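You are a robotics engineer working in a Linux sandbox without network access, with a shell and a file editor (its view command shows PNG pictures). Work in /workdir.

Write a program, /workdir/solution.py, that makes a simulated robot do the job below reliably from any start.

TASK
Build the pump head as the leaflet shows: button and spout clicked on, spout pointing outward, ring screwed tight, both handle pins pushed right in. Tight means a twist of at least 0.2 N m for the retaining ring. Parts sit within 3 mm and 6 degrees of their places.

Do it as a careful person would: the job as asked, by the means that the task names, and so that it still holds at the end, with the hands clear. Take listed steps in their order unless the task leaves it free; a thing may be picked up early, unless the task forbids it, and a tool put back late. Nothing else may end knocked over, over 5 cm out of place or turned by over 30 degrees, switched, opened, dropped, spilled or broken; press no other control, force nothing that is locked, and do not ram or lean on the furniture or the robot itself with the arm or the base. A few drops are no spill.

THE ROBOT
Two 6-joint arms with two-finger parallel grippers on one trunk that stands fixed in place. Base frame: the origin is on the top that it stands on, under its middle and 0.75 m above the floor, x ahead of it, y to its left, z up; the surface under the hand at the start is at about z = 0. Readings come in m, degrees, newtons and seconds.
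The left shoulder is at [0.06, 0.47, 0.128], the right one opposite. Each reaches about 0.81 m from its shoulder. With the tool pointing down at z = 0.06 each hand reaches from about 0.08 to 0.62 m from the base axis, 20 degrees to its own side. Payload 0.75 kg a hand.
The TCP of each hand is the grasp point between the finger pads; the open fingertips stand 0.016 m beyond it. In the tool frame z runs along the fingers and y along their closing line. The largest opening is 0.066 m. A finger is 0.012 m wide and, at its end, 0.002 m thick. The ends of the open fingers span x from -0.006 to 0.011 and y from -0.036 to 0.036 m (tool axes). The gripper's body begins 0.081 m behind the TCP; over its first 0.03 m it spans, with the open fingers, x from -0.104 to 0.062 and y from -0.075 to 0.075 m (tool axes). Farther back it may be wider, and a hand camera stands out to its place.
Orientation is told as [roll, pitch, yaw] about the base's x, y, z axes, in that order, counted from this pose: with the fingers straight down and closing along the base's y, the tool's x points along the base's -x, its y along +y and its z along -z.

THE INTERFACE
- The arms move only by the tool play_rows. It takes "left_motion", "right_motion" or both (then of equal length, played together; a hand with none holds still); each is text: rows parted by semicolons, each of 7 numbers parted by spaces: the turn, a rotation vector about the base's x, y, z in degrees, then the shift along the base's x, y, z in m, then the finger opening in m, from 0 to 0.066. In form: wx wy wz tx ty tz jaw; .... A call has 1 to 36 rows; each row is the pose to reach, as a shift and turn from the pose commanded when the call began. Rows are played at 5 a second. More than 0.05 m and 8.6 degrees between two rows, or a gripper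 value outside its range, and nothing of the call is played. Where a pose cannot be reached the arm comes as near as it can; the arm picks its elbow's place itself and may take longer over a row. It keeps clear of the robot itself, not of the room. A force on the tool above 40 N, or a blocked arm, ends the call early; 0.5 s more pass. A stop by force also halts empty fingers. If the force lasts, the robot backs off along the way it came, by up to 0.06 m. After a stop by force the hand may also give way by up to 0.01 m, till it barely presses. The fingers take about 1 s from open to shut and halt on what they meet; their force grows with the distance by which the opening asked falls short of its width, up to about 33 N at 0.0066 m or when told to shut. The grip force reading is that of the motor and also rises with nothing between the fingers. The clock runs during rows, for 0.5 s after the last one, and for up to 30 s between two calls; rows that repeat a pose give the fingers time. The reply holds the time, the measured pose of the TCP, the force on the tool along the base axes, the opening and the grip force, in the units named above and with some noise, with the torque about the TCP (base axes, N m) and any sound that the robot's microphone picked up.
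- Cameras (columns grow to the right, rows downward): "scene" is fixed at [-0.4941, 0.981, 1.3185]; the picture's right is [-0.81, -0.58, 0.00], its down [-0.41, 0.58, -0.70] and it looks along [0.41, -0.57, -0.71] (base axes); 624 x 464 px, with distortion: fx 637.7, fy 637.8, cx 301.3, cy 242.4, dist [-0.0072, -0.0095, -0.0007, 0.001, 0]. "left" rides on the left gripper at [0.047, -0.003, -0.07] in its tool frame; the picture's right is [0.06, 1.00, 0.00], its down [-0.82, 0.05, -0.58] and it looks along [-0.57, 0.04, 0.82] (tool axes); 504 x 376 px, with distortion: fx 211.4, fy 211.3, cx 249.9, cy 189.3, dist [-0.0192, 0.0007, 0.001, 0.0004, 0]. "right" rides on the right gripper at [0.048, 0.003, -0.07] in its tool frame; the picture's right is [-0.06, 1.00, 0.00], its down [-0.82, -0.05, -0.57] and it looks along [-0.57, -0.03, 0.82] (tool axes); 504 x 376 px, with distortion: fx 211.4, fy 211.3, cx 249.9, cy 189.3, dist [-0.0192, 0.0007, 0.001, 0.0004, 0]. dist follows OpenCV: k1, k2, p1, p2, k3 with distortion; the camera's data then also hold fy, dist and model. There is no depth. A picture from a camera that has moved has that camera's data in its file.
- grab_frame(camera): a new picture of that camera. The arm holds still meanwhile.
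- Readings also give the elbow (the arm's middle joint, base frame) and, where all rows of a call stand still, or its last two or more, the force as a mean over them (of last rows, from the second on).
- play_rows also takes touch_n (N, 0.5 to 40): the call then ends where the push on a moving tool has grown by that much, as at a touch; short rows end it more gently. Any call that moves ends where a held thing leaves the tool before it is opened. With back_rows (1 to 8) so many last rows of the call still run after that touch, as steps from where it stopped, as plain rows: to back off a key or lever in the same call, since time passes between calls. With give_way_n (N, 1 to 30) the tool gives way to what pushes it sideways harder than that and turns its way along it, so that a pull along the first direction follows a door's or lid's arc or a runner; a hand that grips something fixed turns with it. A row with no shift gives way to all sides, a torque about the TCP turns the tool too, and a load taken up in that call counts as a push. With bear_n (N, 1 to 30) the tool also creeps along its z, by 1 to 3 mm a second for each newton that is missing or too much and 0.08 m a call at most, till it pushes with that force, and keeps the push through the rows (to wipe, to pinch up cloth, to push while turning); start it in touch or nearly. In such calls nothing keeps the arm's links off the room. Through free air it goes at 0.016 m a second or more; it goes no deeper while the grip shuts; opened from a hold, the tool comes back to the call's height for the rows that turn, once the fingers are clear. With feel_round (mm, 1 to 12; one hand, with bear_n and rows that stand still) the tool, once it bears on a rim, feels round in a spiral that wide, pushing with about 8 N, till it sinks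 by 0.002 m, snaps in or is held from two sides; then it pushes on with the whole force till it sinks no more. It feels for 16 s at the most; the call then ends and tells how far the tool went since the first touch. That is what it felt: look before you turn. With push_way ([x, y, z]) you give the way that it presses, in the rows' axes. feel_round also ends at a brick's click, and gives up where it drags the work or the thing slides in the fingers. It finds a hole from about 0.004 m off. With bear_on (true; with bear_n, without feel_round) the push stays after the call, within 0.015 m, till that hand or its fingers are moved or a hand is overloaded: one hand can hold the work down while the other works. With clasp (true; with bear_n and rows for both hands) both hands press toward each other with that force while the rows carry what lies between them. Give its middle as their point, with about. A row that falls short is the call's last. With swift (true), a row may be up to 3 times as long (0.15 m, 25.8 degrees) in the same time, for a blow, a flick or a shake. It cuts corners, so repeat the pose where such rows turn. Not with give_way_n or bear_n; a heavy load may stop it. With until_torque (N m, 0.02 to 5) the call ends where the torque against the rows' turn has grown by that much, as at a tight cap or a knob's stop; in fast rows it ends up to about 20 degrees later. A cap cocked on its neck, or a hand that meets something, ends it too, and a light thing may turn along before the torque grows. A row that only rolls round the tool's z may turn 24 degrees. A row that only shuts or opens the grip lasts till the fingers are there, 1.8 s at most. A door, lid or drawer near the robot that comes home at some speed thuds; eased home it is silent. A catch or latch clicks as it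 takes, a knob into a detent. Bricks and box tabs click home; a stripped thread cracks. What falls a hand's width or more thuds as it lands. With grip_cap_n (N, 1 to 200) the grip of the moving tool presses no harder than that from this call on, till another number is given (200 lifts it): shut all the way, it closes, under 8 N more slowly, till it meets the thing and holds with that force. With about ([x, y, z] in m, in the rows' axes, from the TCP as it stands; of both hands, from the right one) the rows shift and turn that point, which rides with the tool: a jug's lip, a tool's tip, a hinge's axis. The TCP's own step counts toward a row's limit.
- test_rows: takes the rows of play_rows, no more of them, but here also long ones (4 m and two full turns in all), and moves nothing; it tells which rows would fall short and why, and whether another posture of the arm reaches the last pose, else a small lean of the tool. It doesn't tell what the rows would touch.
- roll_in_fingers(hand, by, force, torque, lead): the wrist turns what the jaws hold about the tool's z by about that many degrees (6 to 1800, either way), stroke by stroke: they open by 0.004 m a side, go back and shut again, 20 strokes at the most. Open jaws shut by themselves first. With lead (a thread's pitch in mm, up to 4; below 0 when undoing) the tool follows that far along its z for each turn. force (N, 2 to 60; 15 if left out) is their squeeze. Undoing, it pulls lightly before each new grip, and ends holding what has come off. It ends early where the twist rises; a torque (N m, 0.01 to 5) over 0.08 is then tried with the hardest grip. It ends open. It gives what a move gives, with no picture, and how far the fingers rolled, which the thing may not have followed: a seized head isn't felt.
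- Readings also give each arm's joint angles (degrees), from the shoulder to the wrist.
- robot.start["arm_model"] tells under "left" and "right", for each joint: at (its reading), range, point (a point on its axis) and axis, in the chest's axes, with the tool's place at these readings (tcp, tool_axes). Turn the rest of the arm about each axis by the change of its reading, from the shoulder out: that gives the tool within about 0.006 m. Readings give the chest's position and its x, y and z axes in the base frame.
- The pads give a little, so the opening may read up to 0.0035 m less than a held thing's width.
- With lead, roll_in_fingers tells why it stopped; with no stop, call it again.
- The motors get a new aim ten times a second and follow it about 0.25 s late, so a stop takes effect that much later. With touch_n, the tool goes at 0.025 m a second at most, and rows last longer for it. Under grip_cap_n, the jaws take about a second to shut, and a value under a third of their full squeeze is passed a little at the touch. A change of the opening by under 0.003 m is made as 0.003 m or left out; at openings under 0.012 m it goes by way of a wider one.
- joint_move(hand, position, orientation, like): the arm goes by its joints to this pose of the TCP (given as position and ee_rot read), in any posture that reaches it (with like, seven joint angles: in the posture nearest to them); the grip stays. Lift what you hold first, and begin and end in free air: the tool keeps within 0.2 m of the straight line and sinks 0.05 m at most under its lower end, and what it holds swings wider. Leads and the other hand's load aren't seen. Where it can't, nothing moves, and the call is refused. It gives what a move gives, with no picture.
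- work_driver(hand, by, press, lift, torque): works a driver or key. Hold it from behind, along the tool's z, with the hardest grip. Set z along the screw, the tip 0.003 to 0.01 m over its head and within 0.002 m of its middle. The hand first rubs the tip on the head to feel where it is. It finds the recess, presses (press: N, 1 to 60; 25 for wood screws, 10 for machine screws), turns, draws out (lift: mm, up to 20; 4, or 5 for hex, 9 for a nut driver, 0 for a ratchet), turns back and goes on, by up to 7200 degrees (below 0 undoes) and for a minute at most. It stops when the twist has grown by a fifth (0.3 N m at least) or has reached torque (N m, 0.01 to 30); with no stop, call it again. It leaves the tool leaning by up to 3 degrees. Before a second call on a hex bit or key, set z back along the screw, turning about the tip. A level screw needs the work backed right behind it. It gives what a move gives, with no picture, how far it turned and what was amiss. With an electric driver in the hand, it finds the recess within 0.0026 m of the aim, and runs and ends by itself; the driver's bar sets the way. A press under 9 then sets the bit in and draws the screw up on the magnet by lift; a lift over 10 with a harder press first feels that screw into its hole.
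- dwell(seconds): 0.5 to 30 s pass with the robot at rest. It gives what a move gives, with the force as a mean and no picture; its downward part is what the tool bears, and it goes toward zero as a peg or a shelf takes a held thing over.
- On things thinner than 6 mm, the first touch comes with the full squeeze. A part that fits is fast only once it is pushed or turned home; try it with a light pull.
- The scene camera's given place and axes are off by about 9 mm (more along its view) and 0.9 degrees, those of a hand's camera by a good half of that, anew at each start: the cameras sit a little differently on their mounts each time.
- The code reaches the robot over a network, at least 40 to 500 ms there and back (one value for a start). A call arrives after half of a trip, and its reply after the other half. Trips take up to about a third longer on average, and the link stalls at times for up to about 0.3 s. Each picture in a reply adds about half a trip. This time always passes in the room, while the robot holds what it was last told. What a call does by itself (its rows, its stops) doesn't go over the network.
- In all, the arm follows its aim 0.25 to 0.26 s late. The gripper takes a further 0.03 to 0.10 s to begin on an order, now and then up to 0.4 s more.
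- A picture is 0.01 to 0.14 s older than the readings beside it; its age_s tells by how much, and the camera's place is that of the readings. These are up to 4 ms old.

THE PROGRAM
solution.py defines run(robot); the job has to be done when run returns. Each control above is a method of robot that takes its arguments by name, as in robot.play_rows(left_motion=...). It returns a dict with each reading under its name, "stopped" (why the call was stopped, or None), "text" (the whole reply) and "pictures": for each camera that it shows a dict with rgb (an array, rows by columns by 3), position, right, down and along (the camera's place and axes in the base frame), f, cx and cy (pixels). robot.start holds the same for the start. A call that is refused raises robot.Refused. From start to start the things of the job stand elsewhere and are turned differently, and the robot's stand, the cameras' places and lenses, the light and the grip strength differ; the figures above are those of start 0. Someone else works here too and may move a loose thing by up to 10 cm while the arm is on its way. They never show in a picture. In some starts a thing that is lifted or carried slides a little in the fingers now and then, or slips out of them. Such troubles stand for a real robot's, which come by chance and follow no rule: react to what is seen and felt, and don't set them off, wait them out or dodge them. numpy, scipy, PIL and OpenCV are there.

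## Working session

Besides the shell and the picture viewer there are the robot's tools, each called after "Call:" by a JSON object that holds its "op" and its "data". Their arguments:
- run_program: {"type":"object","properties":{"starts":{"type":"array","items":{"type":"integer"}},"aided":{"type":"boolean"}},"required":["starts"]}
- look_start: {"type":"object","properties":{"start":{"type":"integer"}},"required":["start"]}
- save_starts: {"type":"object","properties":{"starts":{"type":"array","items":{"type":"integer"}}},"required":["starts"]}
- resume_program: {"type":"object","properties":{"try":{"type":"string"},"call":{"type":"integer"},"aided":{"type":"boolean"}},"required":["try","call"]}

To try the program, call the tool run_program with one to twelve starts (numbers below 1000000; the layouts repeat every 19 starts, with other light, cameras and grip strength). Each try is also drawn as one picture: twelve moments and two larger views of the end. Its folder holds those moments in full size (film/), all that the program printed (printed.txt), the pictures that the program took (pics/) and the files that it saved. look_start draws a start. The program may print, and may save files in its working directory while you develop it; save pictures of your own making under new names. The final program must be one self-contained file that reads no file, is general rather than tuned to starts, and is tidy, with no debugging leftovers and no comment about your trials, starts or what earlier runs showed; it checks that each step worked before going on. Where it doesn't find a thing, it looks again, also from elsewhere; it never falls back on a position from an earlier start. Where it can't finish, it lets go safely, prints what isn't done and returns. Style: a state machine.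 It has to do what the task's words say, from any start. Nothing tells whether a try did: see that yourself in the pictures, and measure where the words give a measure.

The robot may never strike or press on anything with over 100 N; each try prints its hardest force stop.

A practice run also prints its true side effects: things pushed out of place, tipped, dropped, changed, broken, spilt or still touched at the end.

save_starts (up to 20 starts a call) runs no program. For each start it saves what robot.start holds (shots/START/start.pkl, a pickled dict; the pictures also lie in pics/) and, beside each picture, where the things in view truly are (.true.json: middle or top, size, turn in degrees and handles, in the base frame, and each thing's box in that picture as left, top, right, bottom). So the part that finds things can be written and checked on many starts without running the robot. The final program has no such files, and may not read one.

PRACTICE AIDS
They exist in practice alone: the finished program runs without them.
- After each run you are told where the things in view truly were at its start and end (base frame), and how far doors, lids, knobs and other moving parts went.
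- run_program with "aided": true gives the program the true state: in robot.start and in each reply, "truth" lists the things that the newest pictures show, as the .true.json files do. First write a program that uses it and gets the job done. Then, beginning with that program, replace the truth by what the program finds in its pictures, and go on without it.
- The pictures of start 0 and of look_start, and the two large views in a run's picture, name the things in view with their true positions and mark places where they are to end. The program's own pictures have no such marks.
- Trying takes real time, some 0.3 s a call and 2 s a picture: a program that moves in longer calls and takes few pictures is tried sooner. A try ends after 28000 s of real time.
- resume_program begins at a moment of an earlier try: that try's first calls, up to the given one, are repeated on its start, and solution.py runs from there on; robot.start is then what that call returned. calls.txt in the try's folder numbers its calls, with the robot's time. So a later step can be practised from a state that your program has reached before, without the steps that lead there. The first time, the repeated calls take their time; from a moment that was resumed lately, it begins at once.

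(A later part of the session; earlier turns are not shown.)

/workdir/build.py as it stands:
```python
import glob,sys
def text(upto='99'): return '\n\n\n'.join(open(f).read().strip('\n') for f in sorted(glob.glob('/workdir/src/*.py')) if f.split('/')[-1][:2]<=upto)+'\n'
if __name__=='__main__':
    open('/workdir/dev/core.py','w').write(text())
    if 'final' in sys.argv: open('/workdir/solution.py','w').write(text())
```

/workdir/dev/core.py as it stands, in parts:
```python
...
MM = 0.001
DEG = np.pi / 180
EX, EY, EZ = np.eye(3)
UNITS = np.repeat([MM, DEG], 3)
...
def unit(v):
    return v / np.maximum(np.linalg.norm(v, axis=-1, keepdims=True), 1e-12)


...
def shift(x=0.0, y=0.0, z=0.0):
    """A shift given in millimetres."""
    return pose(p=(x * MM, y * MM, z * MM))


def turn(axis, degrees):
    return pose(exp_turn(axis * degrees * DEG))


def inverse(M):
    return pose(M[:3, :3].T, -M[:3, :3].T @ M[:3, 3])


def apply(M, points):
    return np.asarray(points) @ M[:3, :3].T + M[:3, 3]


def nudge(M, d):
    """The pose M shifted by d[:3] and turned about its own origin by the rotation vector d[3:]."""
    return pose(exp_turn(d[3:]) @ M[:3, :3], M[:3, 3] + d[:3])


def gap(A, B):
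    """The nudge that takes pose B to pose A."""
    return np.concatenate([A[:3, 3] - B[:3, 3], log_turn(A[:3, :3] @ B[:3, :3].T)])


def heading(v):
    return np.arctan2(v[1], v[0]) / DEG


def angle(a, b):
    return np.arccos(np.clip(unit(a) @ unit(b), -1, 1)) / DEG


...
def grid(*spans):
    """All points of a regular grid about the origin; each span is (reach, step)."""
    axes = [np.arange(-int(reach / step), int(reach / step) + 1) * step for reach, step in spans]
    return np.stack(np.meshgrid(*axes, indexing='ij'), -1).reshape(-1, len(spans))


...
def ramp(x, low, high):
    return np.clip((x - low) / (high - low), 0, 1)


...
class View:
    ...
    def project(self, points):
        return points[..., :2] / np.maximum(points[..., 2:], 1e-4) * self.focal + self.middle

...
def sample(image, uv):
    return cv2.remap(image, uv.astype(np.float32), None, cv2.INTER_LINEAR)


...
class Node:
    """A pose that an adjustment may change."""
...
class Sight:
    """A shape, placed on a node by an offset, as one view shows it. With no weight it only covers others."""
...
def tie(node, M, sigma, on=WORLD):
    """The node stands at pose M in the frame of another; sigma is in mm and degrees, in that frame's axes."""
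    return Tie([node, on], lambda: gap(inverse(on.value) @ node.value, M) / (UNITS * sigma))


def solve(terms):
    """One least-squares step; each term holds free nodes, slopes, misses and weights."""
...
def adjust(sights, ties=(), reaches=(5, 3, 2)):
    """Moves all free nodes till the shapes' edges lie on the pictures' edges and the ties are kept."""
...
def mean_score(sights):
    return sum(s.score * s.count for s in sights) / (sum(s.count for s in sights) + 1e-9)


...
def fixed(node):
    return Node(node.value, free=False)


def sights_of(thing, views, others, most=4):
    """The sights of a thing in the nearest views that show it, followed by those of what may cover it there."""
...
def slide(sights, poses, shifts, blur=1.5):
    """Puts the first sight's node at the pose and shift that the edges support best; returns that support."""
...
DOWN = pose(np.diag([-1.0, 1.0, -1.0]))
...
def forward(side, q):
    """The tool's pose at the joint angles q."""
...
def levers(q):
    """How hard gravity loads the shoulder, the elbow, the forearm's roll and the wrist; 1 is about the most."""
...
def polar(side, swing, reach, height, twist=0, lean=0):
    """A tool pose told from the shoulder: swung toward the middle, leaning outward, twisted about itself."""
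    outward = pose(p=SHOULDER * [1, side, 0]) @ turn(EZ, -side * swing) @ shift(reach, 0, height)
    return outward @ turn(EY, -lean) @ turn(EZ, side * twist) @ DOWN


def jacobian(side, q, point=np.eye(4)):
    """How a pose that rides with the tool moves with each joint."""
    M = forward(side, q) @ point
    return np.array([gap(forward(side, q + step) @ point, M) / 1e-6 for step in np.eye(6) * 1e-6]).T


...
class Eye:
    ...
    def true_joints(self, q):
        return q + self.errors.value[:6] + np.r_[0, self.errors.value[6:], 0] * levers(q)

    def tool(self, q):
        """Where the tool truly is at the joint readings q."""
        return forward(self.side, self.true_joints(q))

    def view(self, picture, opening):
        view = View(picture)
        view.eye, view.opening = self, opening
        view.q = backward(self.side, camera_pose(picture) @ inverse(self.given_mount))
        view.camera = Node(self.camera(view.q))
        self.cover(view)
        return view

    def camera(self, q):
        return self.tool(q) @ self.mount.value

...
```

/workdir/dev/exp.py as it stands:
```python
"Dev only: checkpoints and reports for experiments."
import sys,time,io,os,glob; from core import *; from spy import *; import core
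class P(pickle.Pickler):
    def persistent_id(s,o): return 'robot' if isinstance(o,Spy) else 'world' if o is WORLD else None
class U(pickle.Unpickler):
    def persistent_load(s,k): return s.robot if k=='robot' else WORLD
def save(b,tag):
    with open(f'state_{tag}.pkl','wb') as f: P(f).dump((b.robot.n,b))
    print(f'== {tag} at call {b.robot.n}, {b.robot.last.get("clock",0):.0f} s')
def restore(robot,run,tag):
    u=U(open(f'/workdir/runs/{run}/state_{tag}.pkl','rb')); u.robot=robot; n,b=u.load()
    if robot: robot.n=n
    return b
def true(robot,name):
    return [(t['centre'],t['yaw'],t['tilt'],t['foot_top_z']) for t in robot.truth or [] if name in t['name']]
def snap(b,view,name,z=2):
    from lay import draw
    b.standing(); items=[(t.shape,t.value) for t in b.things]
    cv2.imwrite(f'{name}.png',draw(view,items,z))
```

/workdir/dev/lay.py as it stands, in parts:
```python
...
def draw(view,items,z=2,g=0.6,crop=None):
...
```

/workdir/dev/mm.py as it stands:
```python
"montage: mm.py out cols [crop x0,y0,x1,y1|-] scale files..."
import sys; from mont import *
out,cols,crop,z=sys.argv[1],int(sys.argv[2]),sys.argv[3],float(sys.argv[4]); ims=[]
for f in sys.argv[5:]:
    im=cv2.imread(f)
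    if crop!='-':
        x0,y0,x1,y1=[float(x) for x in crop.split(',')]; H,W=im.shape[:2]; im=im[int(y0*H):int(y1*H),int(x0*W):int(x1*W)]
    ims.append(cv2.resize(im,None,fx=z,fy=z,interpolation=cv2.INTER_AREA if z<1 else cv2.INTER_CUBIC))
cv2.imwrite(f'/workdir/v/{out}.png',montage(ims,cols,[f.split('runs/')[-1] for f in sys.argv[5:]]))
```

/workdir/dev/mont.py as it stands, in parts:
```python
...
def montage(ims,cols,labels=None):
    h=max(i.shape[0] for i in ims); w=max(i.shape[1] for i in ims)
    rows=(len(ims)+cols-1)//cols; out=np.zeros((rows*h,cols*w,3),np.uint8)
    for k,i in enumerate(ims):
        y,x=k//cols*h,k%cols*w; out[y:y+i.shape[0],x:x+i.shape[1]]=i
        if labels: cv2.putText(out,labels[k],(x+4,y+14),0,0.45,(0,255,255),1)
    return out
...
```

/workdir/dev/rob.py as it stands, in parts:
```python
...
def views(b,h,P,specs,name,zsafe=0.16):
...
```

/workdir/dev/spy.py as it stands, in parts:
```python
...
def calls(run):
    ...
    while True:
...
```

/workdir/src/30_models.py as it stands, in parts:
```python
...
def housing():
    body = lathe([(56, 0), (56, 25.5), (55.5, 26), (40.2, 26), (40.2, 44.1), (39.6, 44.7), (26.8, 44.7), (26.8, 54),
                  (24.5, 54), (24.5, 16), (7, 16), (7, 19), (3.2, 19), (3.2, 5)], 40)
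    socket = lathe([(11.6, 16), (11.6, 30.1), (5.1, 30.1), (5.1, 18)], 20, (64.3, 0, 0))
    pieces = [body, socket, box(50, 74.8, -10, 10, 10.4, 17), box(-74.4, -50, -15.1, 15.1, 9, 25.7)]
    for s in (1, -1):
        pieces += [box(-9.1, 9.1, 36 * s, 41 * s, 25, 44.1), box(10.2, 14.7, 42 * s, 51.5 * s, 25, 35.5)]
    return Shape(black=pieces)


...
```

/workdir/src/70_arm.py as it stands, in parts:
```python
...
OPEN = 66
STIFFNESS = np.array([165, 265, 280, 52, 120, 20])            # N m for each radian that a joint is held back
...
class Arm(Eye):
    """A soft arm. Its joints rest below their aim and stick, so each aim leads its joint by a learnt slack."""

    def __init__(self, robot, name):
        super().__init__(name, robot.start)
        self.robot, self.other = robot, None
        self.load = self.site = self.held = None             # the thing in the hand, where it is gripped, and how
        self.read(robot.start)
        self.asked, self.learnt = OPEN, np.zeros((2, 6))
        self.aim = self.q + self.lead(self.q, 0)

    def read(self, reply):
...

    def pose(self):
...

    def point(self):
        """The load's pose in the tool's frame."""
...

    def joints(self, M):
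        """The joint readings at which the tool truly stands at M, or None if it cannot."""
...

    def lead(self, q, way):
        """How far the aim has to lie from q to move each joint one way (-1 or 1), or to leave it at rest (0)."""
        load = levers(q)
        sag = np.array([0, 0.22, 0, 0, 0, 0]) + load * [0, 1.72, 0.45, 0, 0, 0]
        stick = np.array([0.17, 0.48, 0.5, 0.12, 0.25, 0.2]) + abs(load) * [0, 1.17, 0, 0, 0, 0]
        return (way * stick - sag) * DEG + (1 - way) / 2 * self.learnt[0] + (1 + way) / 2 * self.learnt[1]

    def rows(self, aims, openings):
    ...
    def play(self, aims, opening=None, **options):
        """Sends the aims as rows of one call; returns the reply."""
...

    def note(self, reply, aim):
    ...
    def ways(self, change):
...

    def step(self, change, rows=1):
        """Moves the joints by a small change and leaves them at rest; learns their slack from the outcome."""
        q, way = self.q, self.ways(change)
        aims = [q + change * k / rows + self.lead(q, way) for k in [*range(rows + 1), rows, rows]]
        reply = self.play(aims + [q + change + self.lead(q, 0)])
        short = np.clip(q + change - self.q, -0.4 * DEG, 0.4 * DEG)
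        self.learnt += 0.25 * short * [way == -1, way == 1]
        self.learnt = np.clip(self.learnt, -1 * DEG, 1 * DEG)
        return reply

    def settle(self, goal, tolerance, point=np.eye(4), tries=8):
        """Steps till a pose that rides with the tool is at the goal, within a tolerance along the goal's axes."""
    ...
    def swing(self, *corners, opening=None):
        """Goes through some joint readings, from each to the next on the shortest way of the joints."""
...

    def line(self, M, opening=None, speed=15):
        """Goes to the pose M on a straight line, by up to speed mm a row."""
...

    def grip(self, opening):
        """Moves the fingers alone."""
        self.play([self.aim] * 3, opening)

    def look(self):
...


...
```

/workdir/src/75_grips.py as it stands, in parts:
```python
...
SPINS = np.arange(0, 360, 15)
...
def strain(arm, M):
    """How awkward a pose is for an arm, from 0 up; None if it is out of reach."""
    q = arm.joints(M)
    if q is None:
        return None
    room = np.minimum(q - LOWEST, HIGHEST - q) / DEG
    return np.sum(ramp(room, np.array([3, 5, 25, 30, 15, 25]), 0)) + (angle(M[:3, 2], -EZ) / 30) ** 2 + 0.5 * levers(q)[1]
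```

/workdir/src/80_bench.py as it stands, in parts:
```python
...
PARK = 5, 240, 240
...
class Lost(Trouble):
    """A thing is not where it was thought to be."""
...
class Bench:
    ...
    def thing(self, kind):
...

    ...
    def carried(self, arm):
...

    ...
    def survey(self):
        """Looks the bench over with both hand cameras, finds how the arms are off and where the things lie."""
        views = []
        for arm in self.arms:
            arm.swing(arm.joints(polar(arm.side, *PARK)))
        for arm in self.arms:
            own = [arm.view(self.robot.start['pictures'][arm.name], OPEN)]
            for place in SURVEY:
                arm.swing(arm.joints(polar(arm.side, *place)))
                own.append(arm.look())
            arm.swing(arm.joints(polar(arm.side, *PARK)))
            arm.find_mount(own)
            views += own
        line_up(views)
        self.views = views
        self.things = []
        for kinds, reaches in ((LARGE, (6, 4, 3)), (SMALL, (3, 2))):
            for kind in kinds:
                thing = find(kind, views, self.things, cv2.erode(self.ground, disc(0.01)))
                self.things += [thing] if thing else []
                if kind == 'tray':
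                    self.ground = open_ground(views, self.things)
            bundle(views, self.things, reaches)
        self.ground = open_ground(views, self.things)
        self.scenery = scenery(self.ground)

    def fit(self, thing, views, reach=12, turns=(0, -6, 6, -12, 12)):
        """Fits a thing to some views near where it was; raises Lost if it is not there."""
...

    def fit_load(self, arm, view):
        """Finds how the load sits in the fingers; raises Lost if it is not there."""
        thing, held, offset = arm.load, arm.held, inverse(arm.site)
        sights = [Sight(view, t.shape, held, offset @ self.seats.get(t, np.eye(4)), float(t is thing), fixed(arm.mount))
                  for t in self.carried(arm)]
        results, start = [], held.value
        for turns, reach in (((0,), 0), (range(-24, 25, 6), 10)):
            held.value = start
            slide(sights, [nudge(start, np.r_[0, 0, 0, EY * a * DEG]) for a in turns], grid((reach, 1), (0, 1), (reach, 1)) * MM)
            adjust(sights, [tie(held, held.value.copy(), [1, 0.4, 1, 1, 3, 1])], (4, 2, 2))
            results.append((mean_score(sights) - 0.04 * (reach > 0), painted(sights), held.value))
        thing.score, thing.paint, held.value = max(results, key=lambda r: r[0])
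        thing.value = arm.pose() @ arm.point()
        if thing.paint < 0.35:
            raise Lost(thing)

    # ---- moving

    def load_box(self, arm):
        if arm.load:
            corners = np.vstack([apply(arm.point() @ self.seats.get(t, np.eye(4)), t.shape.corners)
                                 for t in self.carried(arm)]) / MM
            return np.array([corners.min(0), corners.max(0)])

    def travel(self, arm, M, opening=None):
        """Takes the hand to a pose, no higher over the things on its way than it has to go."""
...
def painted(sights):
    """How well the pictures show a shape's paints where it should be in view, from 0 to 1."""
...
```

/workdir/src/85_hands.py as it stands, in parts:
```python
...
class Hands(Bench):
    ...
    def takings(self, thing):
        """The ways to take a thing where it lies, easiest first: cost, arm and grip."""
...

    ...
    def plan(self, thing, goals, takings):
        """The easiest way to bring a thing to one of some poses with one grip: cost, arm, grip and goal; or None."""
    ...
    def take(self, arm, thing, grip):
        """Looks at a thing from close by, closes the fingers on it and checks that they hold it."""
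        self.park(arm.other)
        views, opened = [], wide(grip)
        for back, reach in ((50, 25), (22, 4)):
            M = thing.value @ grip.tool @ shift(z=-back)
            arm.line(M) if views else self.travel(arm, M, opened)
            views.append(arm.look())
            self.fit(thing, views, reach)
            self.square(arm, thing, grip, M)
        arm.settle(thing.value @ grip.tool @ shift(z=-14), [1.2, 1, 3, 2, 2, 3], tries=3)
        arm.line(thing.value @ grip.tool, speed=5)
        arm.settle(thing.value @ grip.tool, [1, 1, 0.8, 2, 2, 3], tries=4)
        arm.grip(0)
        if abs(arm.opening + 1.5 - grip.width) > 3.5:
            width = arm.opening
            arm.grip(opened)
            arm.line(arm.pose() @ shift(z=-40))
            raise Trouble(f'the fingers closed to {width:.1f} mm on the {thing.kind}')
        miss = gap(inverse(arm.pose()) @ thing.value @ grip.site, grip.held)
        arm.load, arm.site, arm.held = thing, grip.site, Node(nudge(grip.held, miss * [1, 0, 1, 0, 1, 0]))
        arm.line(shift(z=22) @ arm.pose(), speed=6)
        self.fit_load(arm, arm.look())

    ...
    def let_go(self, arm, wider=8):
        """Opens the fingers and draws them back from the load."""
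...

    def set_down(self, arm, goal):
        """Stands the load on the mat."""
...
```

```bash
cd /workdir && python3 - <<'E'
import re
s=open('src/70_arm.py').read()
s=s.replace('''    """A soft arm. Its joints rest below their aim and stick, so each aim leads its joint by a learnt slack."""''','''    """A soft arm. Its joints rest below their aim and stick, so each aim has to lead its joint."""''')
s=s.replace('''        self.asked, self.learnt = OPEN, np.zeros((2, 6))
        self.aim = self.q + self.lead(self.q, 0)
''','''        self.asked, self.aim = OPEN, None
''')
s=s.replace('''        sag = np.array([0, 0.22, 0, 0, 0, 0]) + load * [0, 1.72, 0.45, 0, 0, 0]
        stick = np.array([0.17, 0.48, 0.5, 0.12, 0.25, 0.2]) + abs(load) * [0, 1.17, 0, 0, 0, 0]
        return (way * stick - sag) * DEG + (1 - way) / 2 * self.learnt[0] + (1 + way) / 2 * self.learnt[1]
''','''        sag = np.array([0, 0.16, 0, 0, 0, 0]) + load * [0, 1.7, 0.47, 0.31, 0.16, 0]
        stick = np.array([0.13, 0.47, 0.38, 0.13, 0.2, 0.14]) + abs(load) * [0, 0.94, 0, 0, 0, 0]
        return (way * stick - sag) * DEG

    def home(self, q):
        """Goes to some joint readings by an absolute order, after which the aim is known exactly."""
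        self.aim = q + self.lead(q, 0)
        M = forward(self.side, self.aim)
        angles = Rotation.from_matrix(M[:3, :3] @ DOWN[:3, :3]).as_euler('xyz', degrees=True)
        reply = self.robot.joint_move(hand=self.name, position=M[:3, 3].tolist(), orientation=angles.tolist())
        self.note(reply, self.aim)
''')
s=s.replace('''        """Moves the joints by a small change and leaves them at rest; learns their slack from the outcome."""''','''        """Moves the joints by a small change and leaves them at rest."""''')
s=s.replace('''        reply = self.play(aims + [q + change + self.lead(q, 0)])
        short = np.clip(q + change - self.q, -0.4 * DEG, 0.4 * DEG)
        self.learnt += 0.25 * short * [way == -1, way == 1]
        self.learnt = np.clip(self.learnt, -1 * DEG, 1 * DEG)
        return reply
''','''        return self.play(aims + [q + change + self.lead(q, 0)])
''')
open('src/70_arm.py','w').write(s)
s=open('src/80_bench.py').read()
s=s.replace('''        for arm in self.arms:
            arm.swing(arm.joints(polar(arm.side, *PARK)))
        for arm in self.arms:
            own''','''        for arm in self.arms:
            arm.home(arm.joints(polar(arm.side, *PARK)))
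        for arm in self.arms:
            own''')
open('src/80_bench.py','w').write(s)
E
python3 build.py
cat > solution.py <<'E'
import sys; sys.path.insert(0,'/workdir/dev')
from exp import *
def run(robot):
    robot=Spy(robot); b=restore(robot,'018_start8','aligned')
    arm=[a for a in b.arms if a.load][0]; h=b.thing('housing'); th=arm.load
    arm.read(robot.start); arm.aim=arm.q+arm.lead(arm.q,0); arm.asked=0
    arm.grip(14); v=arm.look(); print(rel(robot,'valve'))
    arm.play([arm.joints(shift(z=z)@arm.pose()) for z in (10,20,30,40,50,60)]); arm.home(arm.joints(shift(z=10)@arm.pose())); arm.load=None
    b.fit(h,[arm.look()]); print(rel(robot,'valve'))
    th.value=h.value@shift(z=6); views=[]
    for k,(x,z) in enumerate(((45,85),(30,70),(15,70),(0,75))):
        arm.line(h.value@turn(EZ,heading((inverse(h.value)@arm.pose())[:3,0]))@turn(EZ,180)@shift(x,0,z)@DOWN,opening=66); v=arm.look(); views.append(v)
        b.fit(h,[v]); th.value=h.value@shift(z=robot.truth and true(robot,'valve')[0][3][0]/MM); snap(b,v,f'v{k}',3)
    print(rel(robot,'valve'))
E
cat >> dev/exp.py <<'E'
def rel(robot,name):
    a=true(robot,name); h=true(robot,'housing')
    return (((np.array(a[0][0][:2])-h[0][0][:2])/MM).round().tolist(), a[0][2], a[0][3]) if a and h else (a,h)
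E
```

```text
(no output)
```

Call:
{"op": "resume_program", "data": {"try": "018_start8", "call": 127, "aided": true}}

```text
start 8: the program crashed; ended at 291 s after 5 calls; force stops 0; side effects: none; picture: runs/020_start8/film.png
truly, at the start (base frame, m): pump housing middle [0.174, -0.013, 0.027], turned -75.0 degrees; air valve middle [0.321, -0.116, 0.017], turned -165.0 degrees; pump spring middle [0.267, 0.091, 0.017], turned -73.0 degrees; pump bellows middle [0.353, 0.015, 0.023], turned -76.0 degrees; carrying handle middle [0.363, -0.315, 0.008], turned 34.0 degrees; handle pin middle [0.266, 0.246, 0.016], turned 93.0 degrees; handle pin middle [0.266, 0.171, 0.016], turned 93.0 degrees; pump button middle [0.25, -0.155, 0.009], turned 173.0 degrees; retaining ring middle [0.209, -0.311, 0.01], turned 26.0 degrees; pouring spout middle [0.182, 0.279, 0.015], turned 151.0 degrees; leaflet middle [0.521, 0.03, 0.133], turned -92.0 degrees
truly, at the end (base frame, m): pump housing middle [0.168, -0.011, 0.027], turned -89.0 degrees; air valve middle [0.169, -0.011, 0.031], turned -48.0 degrees; pump spring middle [0.267, 0.091, 0.017], turned -73.0 degrees; pump bellows middle [0.353, 0.015, 0.023], turned -76.0 degrees; carrying handle middle [0.363, -0.315, 0.008], turned 34.0 degrees; handle pin middle [0.266, 0.246, 0.016], turned 93.0 degrees; handle pin middle [0.266, 0.171, 0.016], turned 93.0 degrees; pump button middle [0.25, -0.155, 0.009], turned 173.0 degrees; retaining ring middle [0.209, -0.311, 0.01], turned 26.0 degrees; pouring spout middle [0.182, 0.279, 0.015], turned 151.0 degrees; bezel ring middle [0.269, 0.59, 0.006], turned -90.0 degrees; bezel ring middle [0.269, 0.675, 0.006], turned -90.0 degrees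; leaflet middle [0.521, 0.03, 0.133], turned -92.0 degrees
([1.0, 0.0], 0, [0.014, 0.048])
([1.0, 0.0], 0, [0.014, 0.048])
Traceback (most recent call last):
  File "solution.py", line 12, in run
    arm.line(h.value@turn(EZ,heading((inverse(h.value)@arm.pose())[:3,0]))@turn(EZ,180)@shift(x,0,z)@DOWN,opening=66); v=arm.look(); views.append(v)
    ~~~~~~~~^^^^^^^^^^^^^^^^^^^^^^^^^^^^^^^^^^^^^^^^^^^^^^^^^^^^^^^^^^^^^^^^^^^^^^^^^^^^^^^^^^^^^^^^^^^^^^^^^^^^^^^^^
  File "/workdir/dev/core.py", line 1037, in line
    raise Trouble(f'the {self.name} arm cannot reach there')
core.Trouble: the right arm cannot reach there
```

```bash
cd /workdir && cat > solution.py <<'E'
import sys; sys.path.insert(0,'/workdir/dev')
from exp import *
def run(robot):
    robot=Spy(robot); b=restore(robot,'018_start8','aligned')
    arm=[a for a in b.arms if a.load][0]; h=b.thing('housing'); th=arm.load
    arm.read(robot.start); arm.asked=66; arm.load=None
    arm.home(arm.joints(shift(z=10)@arm.pose()))
    h.value=shift(5,-13)@h.value; b.fit(h,[arm.look()])
    views=[]; th.value=h.value@shift(z=14)
    for k,(x,z) in enumerate(((60,100),(45,85),(30,75),(15,75),(0,75))):
        arm.line(pose(p=h.value[:3,3])@turn(EZ,180)@shift(-x,0,z)@DOWN,opening=66); v=arm.look(); views.append(v)
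        b.fit(h,[v]); th.value=h.value@shift(z=14); snap(b,v,f'v{k}',3)
    print(rel(robot,'valve')); b.close=views; save(b,'views')
E
```

```text
(no output)
```

Call:
{"op": "resume_program", "data": {"try": "020_start8", "call": 132, "aided": true}}

```text
start 8: the program crashed; ended at 303 s after 10 calls; force stops 0; side effects: none; picture: runs/021_start8/film.png
truly, at the start (base frame, m): pump housing middle [0.174, -0.013, 0.027], turned -75.0 degrees; air valve middle [0.321, -0.116, 0.017], turned -165.0 degrees; pump spring middle [0.267, 0.091, 0.017], turned -73.0 degrees; pump bellows middle [0.353, 0.015, 0.023], turned -76.0 degrees; carrying handle middle [0.363, -0.315, 0.008], turned 34.0 degrees; handle pin middle [0.266, 0.246, 0.016], turned 93.0 degrees; handle pin middle [0.266, 0.171, 0.016], turned 93.0 degrees; pump button middle [0.25, -0.155, 0.009], turned 173.0 degrees; retaining ring middle [0.209, -0.311, 0.01], turned 26.0 degrees; pouring spout middle [0.182, 0.279, 0.015], turned 151.0 degrees; leaflet middle [0.521, 0.03, 0.133], turned -92.0 degrees
truly, at the end (base frame, m): pump housing middle [0.168, -0.011, 0.027], turned -89.0 degrees; air valve middle [0.169, -0.011, 0.031], turned -48.0 degrees; pump spring middle [0.267, 0.091, 0.017], turned -73.0 degrees; pump bellows middle [0.353, 0.015, 0.023], turned -76.0 degrees; carrying handle middle [0.363, -0.315, 0.008], turned 34.0 degrees; handle pin middle [0.266, 0.246, 0.016], turned 93.0 degrees; handle pin middle [0.266, 0.171, 0.016], turned 93.0 degrees; pump button middle [0.25, -0.155, 0.009], turned 173.0 degrees; retaining ring middle [0.209, -0.311, 0.01], turned 26.0 degrees; pouring spout middle [0.182, 0.279, 0.015], turned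 151.0 degrees; bezel ring middle [0.269, 0.59, 0.006], turned -90.0 degrees; bezel ring middle [0.269, 0.675, 0.006], turned -90.0 degrees; leaflet middle [0.521, 0.03, 0.133], turned -92.0 degrees
Traceback (most recent call last):
  File "solution.py", line 11, in run
    arm.line(pose(p=h.value[:3,3])@turn(EZ,180)@shift(-x,0,z)@DOWN,opening=66); v=arm.look(); views.append(v)
    ~~~~~~~~^^^^^^^^^^^^^^^^^^^^^^^^^^^^^^^^^^^^^^^^^^^^^^^^^^^^^^^^^^^^^^^^^^
  File "/workdir/dev/core.py", line 1037, in line
    raise Trouble(f'the {self.name} arm cannot reach there')
core.Trouble: the right arm cannot reach there
```

```bash
cd /workdir/dev && python3 mm.py a 2 0.2,0.0,0.8,0.8 0.8 ../runs/021_start8/v*.png; ls ../runs/021_start8/ ../v | head -80
```

```text
../runs/021_start8/:
calls.pkl
calls.txt
film
film.png
pics
printed.txt
solution.py
v0.png
v1.png
v2.png
v3.png

../v:
a.png
b.png
c.png
scenes0.png
scenes1.png
scenes2.png
scenes3.png
scenes4.png
```

View /workdir/v/a.png

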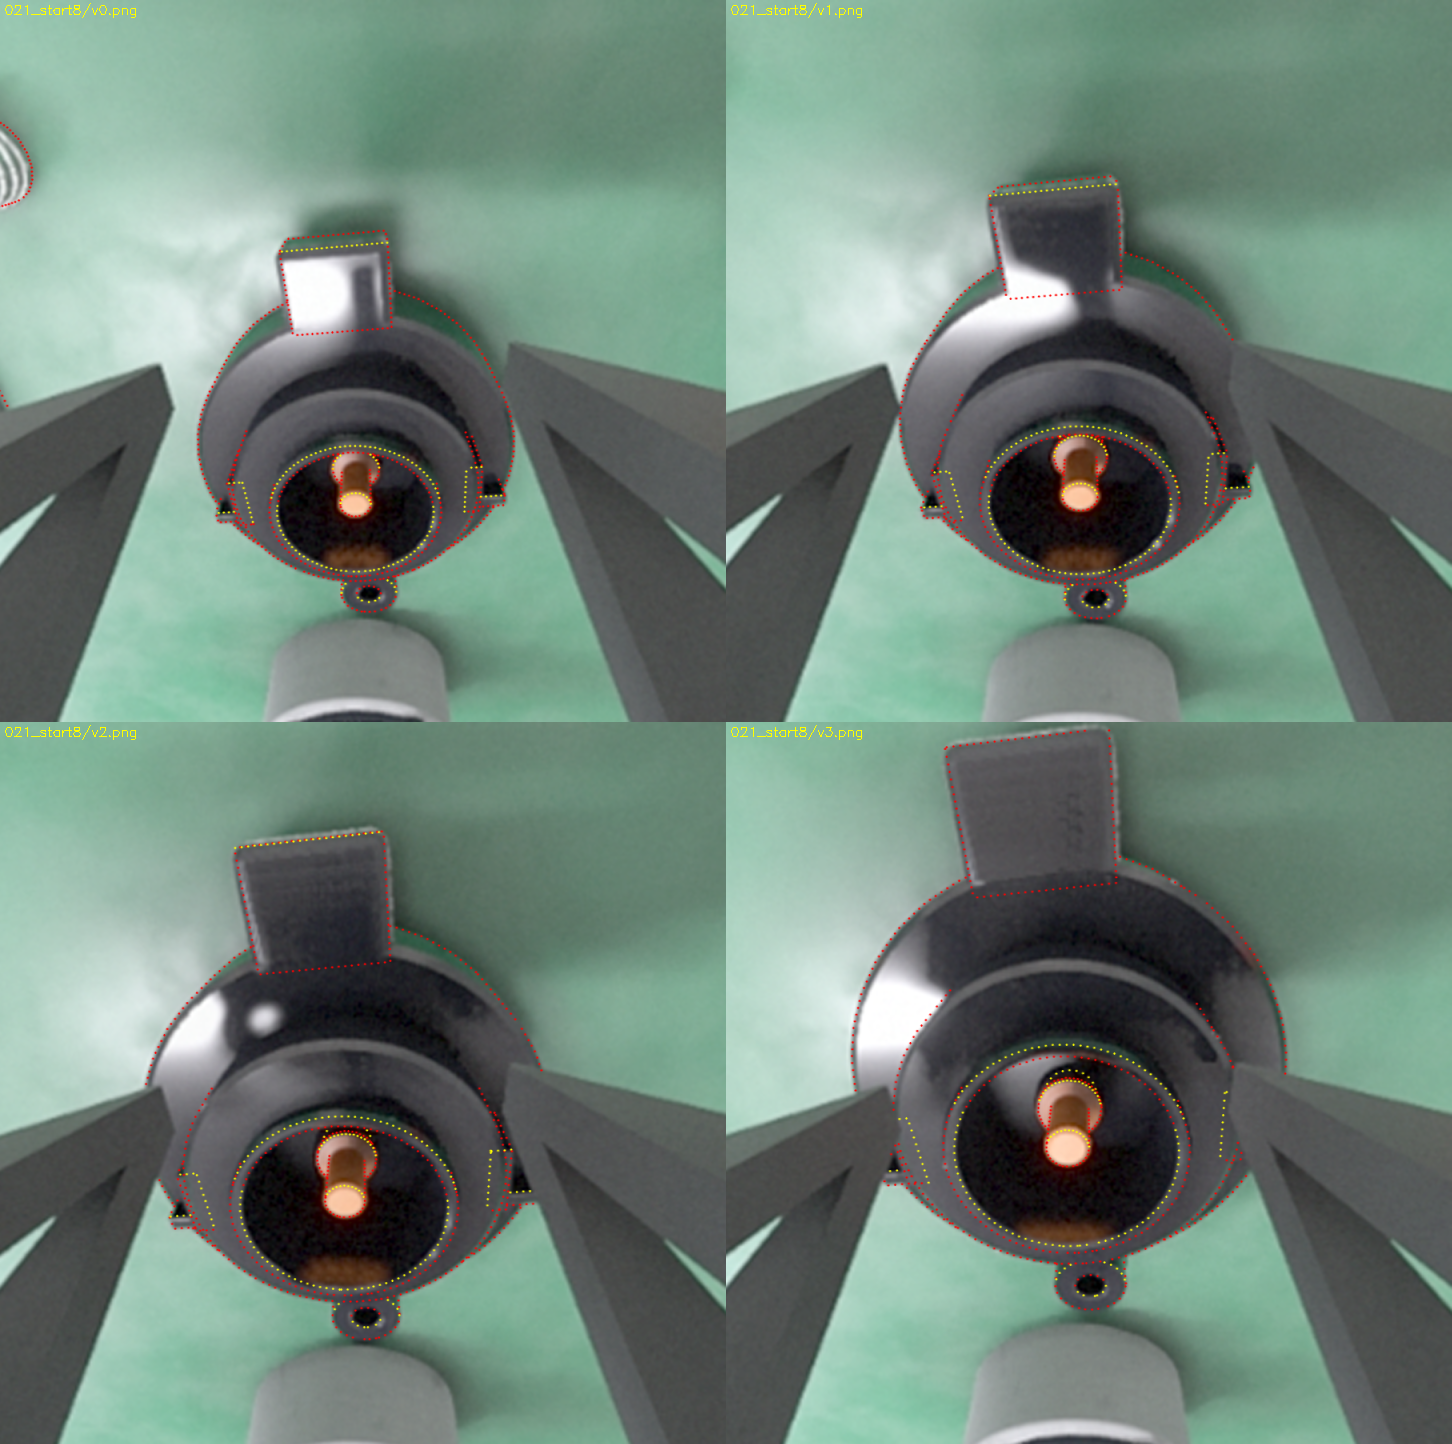

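```bash
cd /workdir/dev && export OMP_NUM_THREADS=1 OPENBLAS_NUM_THREADS=1 && cat > s6.py <<'E'
from exp import *; from lay import *
ims=[]
for run in ('017_start2','017_start4','017_start8'):
    b=restore(None,run,'housing'); h=b.thing('housing'); H=h.value
    pics=[(n,r) for n,name,k,r in calls(run) if name=='grab_frame']
    n0={'017_start2':75,'017_start4':77,'017_start8':77}[run]
    for n,r in pics:
        if n0-8<=n<=n0:
            cam=list(r['pictures'])[0]; arm=[a for a in b.arms if a.name==cam][0]; v=arm.view(r['pictures'][cam],62)
            P=apply(H,[0,0,0.035]) if n==n0 else None
            if P is None: P=apply(arm.tool(v.q),[0.0025,0,0.03])
            im=draw(v,[],6,0.4,(P,640)); ims.append(im)
cv2.imwrite('../v/a.png',cv2.resize(montage(ims[:6],3),None,fx=.8,fy=.8)); print(len(ims))
E
python3 s6.py
```

```text
9
```

View /workdir/v/a.png

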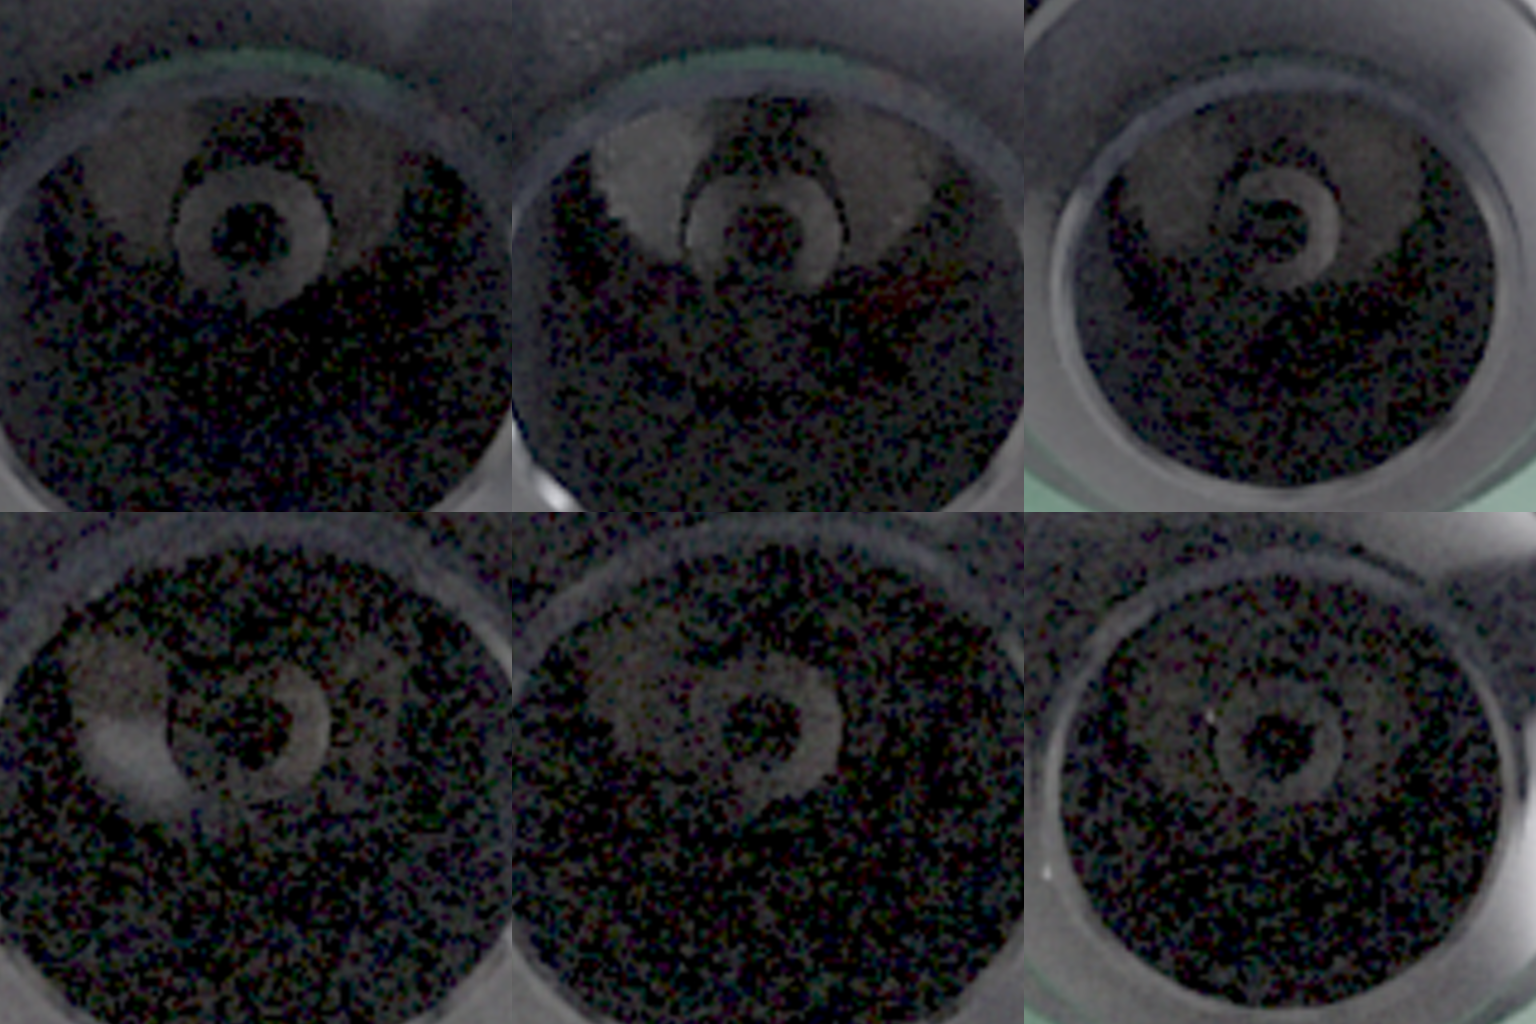

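```bash
cd /workdir/dev && export OMP_NUM_THREADS=1 OPENBLAS_NUM_THREADS=1 && cat > s7.py <<'E'
from exp import *; from lay import *
V=[]
for run in ('017_start2','017_start4','017_start8'):
    b=restore(None,run,'survey'); h=b.thing('housing'); H0=h.value.copy()
    n0={'017_start2':75,'017_start4':77,'017_start8':77}[run]
    H1=restore(None,run,'housing').thing('housing').value
    pics=[(n,r) for n,name,k,r in calls(run) if name=='grab_frame' and 56<n<=n0]
    for i,(n,r) in enumerate(pics):
        cam=list(r['pictures'])[0]; arm=[a for a in b.arms if a.name==cam][0]; v=arm.view(r['pictures'][cam],62 if i not in(2,3) else 54)
        h.value=H0 if i<2 else H1 if n==n0 else pose(p=arm.tool(v.q)[:3,3]-[0,0,0.0625])@pose((H0 if i==2 else H1)[:3,:3])
        ss=sights_of(h,[v],[]); slide(ss,[h.value],grid((8,1),(8,1),(2,2))*MM); adjust(ss,[tie(h,h.value.copy(),[9,9,9,3,3,9])],(4,2,2))
        print(run,n,round(mean_score(ss),2)); V.append((v,h.value.copy()))
zs=np.arange(12,34,1.); rs=np.arange(2,12,.25); S=np.zeros((len(zs),len(rs))); a=np.linspace(0,2*np.pi,60,endpoint=False)
for v,H in V:
    g=cv2.GaussianBlur(v.rgb.astype(np.float32).mean(2),(0,0),0.6); C=inverse(v.camera.value)@H
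    for i,z in enumerate(zs):
        P=np.stack([np.outer(rs,np.cos(a)),np.outer(rs,np.sin(a)),np.full((len(rs),60),z)],-1)*MM
        m=np.sqrt(sample(g,v.project(apply(C,P)))+1).mean(1); S[i]+=np.gradient(m)
for z,row in zip(zs,S): print(z,'in',rs[row.argmax()],row.max().round(2),'out',rs[row.argmin()],row.min().round(2))
E
python3 s7.py
```

```text
017_start2 60 0.46
017_start2 62 0.45
017_start2 69 0.41
017_start2 71 0.43
017_start2 75 0.46
017_start4 60 0.42
017_start4 62 0.4
017_start4 69 0.39
017_start4 73 0.33
017_start4 77 0.4
017_start8 60 0.5
017_start8 62 0.49
017_start8 71 0.36
017_start8 73 0.4
017_start8 77 0.43
12.0 in 3.0 0.78 out 11.0 -0.05
13.0 in 3.0 0.86 out 11.25 -0.11
14.0 in 3.0 0.91 out 11.0 -0.14
15.0 in 3.0 0.96 out 7.5 -0.19
16.0 in 3.25 1.08 out 7.5 -0.29
17.0 in 3.0 1.19 out 7.75 -0.41
18.0 in 3.25 1.29 out 8.0 -0.58
19.0 in 3.5 1.35 out 8.0 -0.79
20.0 in 3.75 1.59 out 8.25 -0.95
21.0 in 4.0 1.82 out 8.25 -1.19
22.0 in 4.0 2.1 out 8.25 -1.4
23.0 in 4.0 2.38 out 8.5 -1.72
24.0 in 4.0 2.61 out 8.5 -2.11
25.0 in 4.25 2.74 out 8.5 -2.41
26.0 in 4.25 2.7 out 8.5 -2.44
27.0 in 4.25 2.4 out 8.5 -2.14
28.0 in 4.25 2.03 out 8.25 -1.65
29.0 in 4.5 1.72 out 8.25 -1.19
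30.0 in 4.5 1.49 out 7.75 -0.88
31.0 in 4.5 1.28 out 7.75 -0.65
32.0 in 4.75 1.1 out 8.5 -0.52
33.0 in 4.75 0.91 out 8.75 -0.41
```

```bash
cd /workdir && python3 - <<'E'
s=open('src/30_models.py').read()
s=s.replace("(24.5, 54), (24.5, 16), (7, 16), (7, 19), (3.2, 19), (3.2, 5)], 40)","(24.5, 54), (24.5, 14), (8.5, 14), (8.5, 25.8), (4.2, 25.8), (4.2, 14)], 40)")
open('src/30_models.py','w').write(s)
s=open('src/75_grips.py').read()
s=s.replace('''    return np.sum(ramp(room, np.array([3, 5, 25, 30, 15, 25]), 0)) + (angle(M[:3, 2], -EZ) / 30) ** 2 + 0.5 * levers(q)[1]''',
'''    near_ends = ramp(room, np.array([3, 5, 35, 30, 15, 25]), 0) @ [1, 1, 3, 1, 1, 1]
    return near_ends + (angle(M[:3, 2], -EZ) / 25) ** 2 + 0.5 * levers(q)[1]''')
open('src/75_grips.py','w').write(s)
s=open('src/80_bench.py').read()
a=s.index("    def fit_load("); b=s.index("    # ---- moving")
s=s[:a]+'''    def fit_load(self, arm, view):
        """Finds how the load sits in the fingers; raises Lost if it is not there."""
        thing, held, offset = arm.load, arm.held, inverse(arm.site)
        sights = [Sight(view, t.shape, held, offset @ self.seats.get(t, np.eye(4)), 0.3 * (t is thing), fixed(arm.mount))
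                  for t in self.carried(arm)]
        held.value = arm.taken
        adjust(sights, [tie(held, arm.taken, [0.7, 0.3, 0.7, 1, 1.5, 1.5])], (4, 2, 2))
        steady = mean_score(sights), painted(sights), held.value
        slide(sights, [nudge(arm.taken, np.r_[0, 0, 0, EY * a * DEG]) for a in range(-24, 25, 6)],
              grid((6, 1), (0, 1), (6, 1)) * MM)
        adjust(sights, [tie(held, arm.taken, [1.5, 0.3, 1.5, 1, 10, 3])], (4, 2, 2))
        slid = mean_score(sights), painted(sights), held.value
        if slid[0] > steady[0] + 0.05:
            arm.taken = held.value
        thing.score, thing.paint, held.value = slid if arm.taken is held.value else steady
        thing.value = arm.pose() @ arm.point()
        if thing.paint < 0.35:
            raise Lost(thing)

'''+s[b:]
open('src/80_bench.py','w').write(s)
s=open('src/85_hands.py').read()
s=s.replace('''        for back, reach in ((50, 25), (22, 4)):
            M = thing.value @ grip.tool @ shift(z=-back)
''','''        for back, reach in ((shift(12, 0, -50), 25), (shift(z=-22), 4)):
            M = thing.value @ grip.tool @ back
''')
s=s.replace('''        arm.load, arm.site, arm.held = thing, grip.site, Node(nudge(grip.held, miss * [1, 0, 1, 0, 1, 0]))
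''','''        arm.load, arm.site, arm.taken = thing, grip.site, nudge(grip.held, miss * [1, 0, 1, 0, 1, 0])
        arm.held = Node(arm.taken)
''')
open('src/85_hands.py','w').write(s)
s=open('src/70_arm.py').read()
s=s.replace('''    def grip(self, opening):''','''    def press(self, force, point, rows=4):
        """Pushes with a force (N, base axes) at a pose that rides with the tool, then rests; returns the reply."""
        q, slopes = self.q, jacobian(self.side, self.true_joints(self.q), point)
        twist = slopes[:3].T @ force
        way = self.ways(np.linalg.solve(slopes, np.r_[unit(force) * 2 * MM, 0, 0, 0]))
        aims = [q + self.lead(q, way) + twist / STIFFNESS * min(1, k / rows) for k in range(rows + 3)]
        return self.play(aims)

    def rest(self):
        """Takes all push off the tool."""
        self.play([self.q + self.lead(self.q, 0)] * 2)

    def grip(self, opening):''')
open('src/70_arm.py','w').write(s)
E
cat > src/88_fitting.py <<'E'
# ------------------------------------------------------------------------------------ fitting the parts

class Fitter(Hands):
    """Puts parts into the housing."""

    def off(self, arm, seat):
        """How far the load is from a pose in the housing's frame, in mm and degrees along that pose's axes."""
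        return gap(inverse(self.thing('housing').value @ seat) @ arm.pose() @ arm.point(), np.eye(4)) / UNITS

    def watch(self, arm, reach=0):
        """Finds the load and the housing in one picture."""
        view = arm.look()
        self.fit_load(arm, view)
        self.fit(self.thing('housing'), [view], reach)
        return view

    def offer(self, arm, seat, tolerance):
        """Holds the load at a pose in the housing's frame, till the picture agrees."""
        for _ in range(4):
            arm.settle(self.thing('housing').value @ seat, tolerance, arm.point())
            self.watch(arm)
            if (abs(self.off(arm, seat)) < 1.3 * np.array(tolerance)).all():
                return
E
python3 build.py
cat > solution.py <<'E'
import sys; sys.path.insert(0,'/workdir/dev')
from exp import *
NAME=dict(valve='valve',spring='spring',bellows='bellows',button='pump button',ring='retaining')
def sounds(r): return [l for l in r['text'].split('\n') if not l.startswith(('left_','right_','chest','clock','left joints','right joints'))]
def stack(b,kind,above,entry,z,tol,wider):
    robot=b.robot; h=b.thing('housing'); th=b.thing(kind)
    p=b.plan(th,[h.value@shift(z=z)@turn(EZ,a) for a in SPINS],b.takings(th))
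    if p is None: print('no plan',kind); return
    cost,arm,grip,goal=p; seat=inverse(h.value)@goal@shift(z=-z)
    b.take(arm,th,grip); print(kind,arm.name,'cost %.1f w %.1f sc %.2f'%(cost,arm.opening,th.score),gap(arm.held.value,grip.held)/UNITS)
    b.travel(arm,h.value@seat@shift(z=above)@inverse(arm.point())); b.watch(arm,25)
    arm.line(h.value@seat@shift(z=entry+3)@inverse(arm.point()),speed=6); n=robot.n
    b.offer(arm,seat@shift(z=entry+2.5),[tol,tol,1,1,1,10]); print('  calls',robot.n-n,'off',b.off(arm,seat),rel(robot,NAME[kind]))
    save(b,kind+'_offered')
    arm.line(h.value@seat@shift(z=z)@inverse(arm.point()),speed=3); v=b.watch(arm); snap(b,v,kind+'_in',3); print('  in',b.off(arm,seat),rel(robot,NAME[kind]),arm.force)
    return arm,seat
def run(robot):
    robot=Spy(robot); b=Fitter(robot); b.survey(); save(b,'survey')
    h=b.thing('housing'); c=h.value[:3,3]/MM
    goals=[shift(max(c[0]-10,210),0,0)@turn(EZ,a) for a in (0,180)]
    cost,arm,grip,goal=b.plan(h,goals,b.takings(h))
    b.take(arm,h,grip); b.set_down(arm,goal); v=arm.look(); b.fit(h,[v]); save(b,'housing')
    for kind,above,entry,z,tol,wider in (('valve',62,26,15,.6,4),('spring',64,30,19,.6,3),('bellows',64,54,17,.5,6)):
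        r=stack(b,kind,above,entry,z,tol,wider)
        if not r: return
        arm,seat=r; th=arm.load; b.let_go(arm,wider); b.seats[th]=seat@shift(z=14)
        arm.line(shift(z=15)@arm.pose()); v=arm.look(); b.fit(h,[v]); snap(b,v,kind+'_done',3); print('  done',rel(robot,NAME[kind])); save(b,kind)
E
sed -i 's/    print(f.== {tag} at call.*/    open("marks.txt","a").write(f"{tag} {b.robot.n}\\n")/' dev/exp.py
```

```text
(no output)
```

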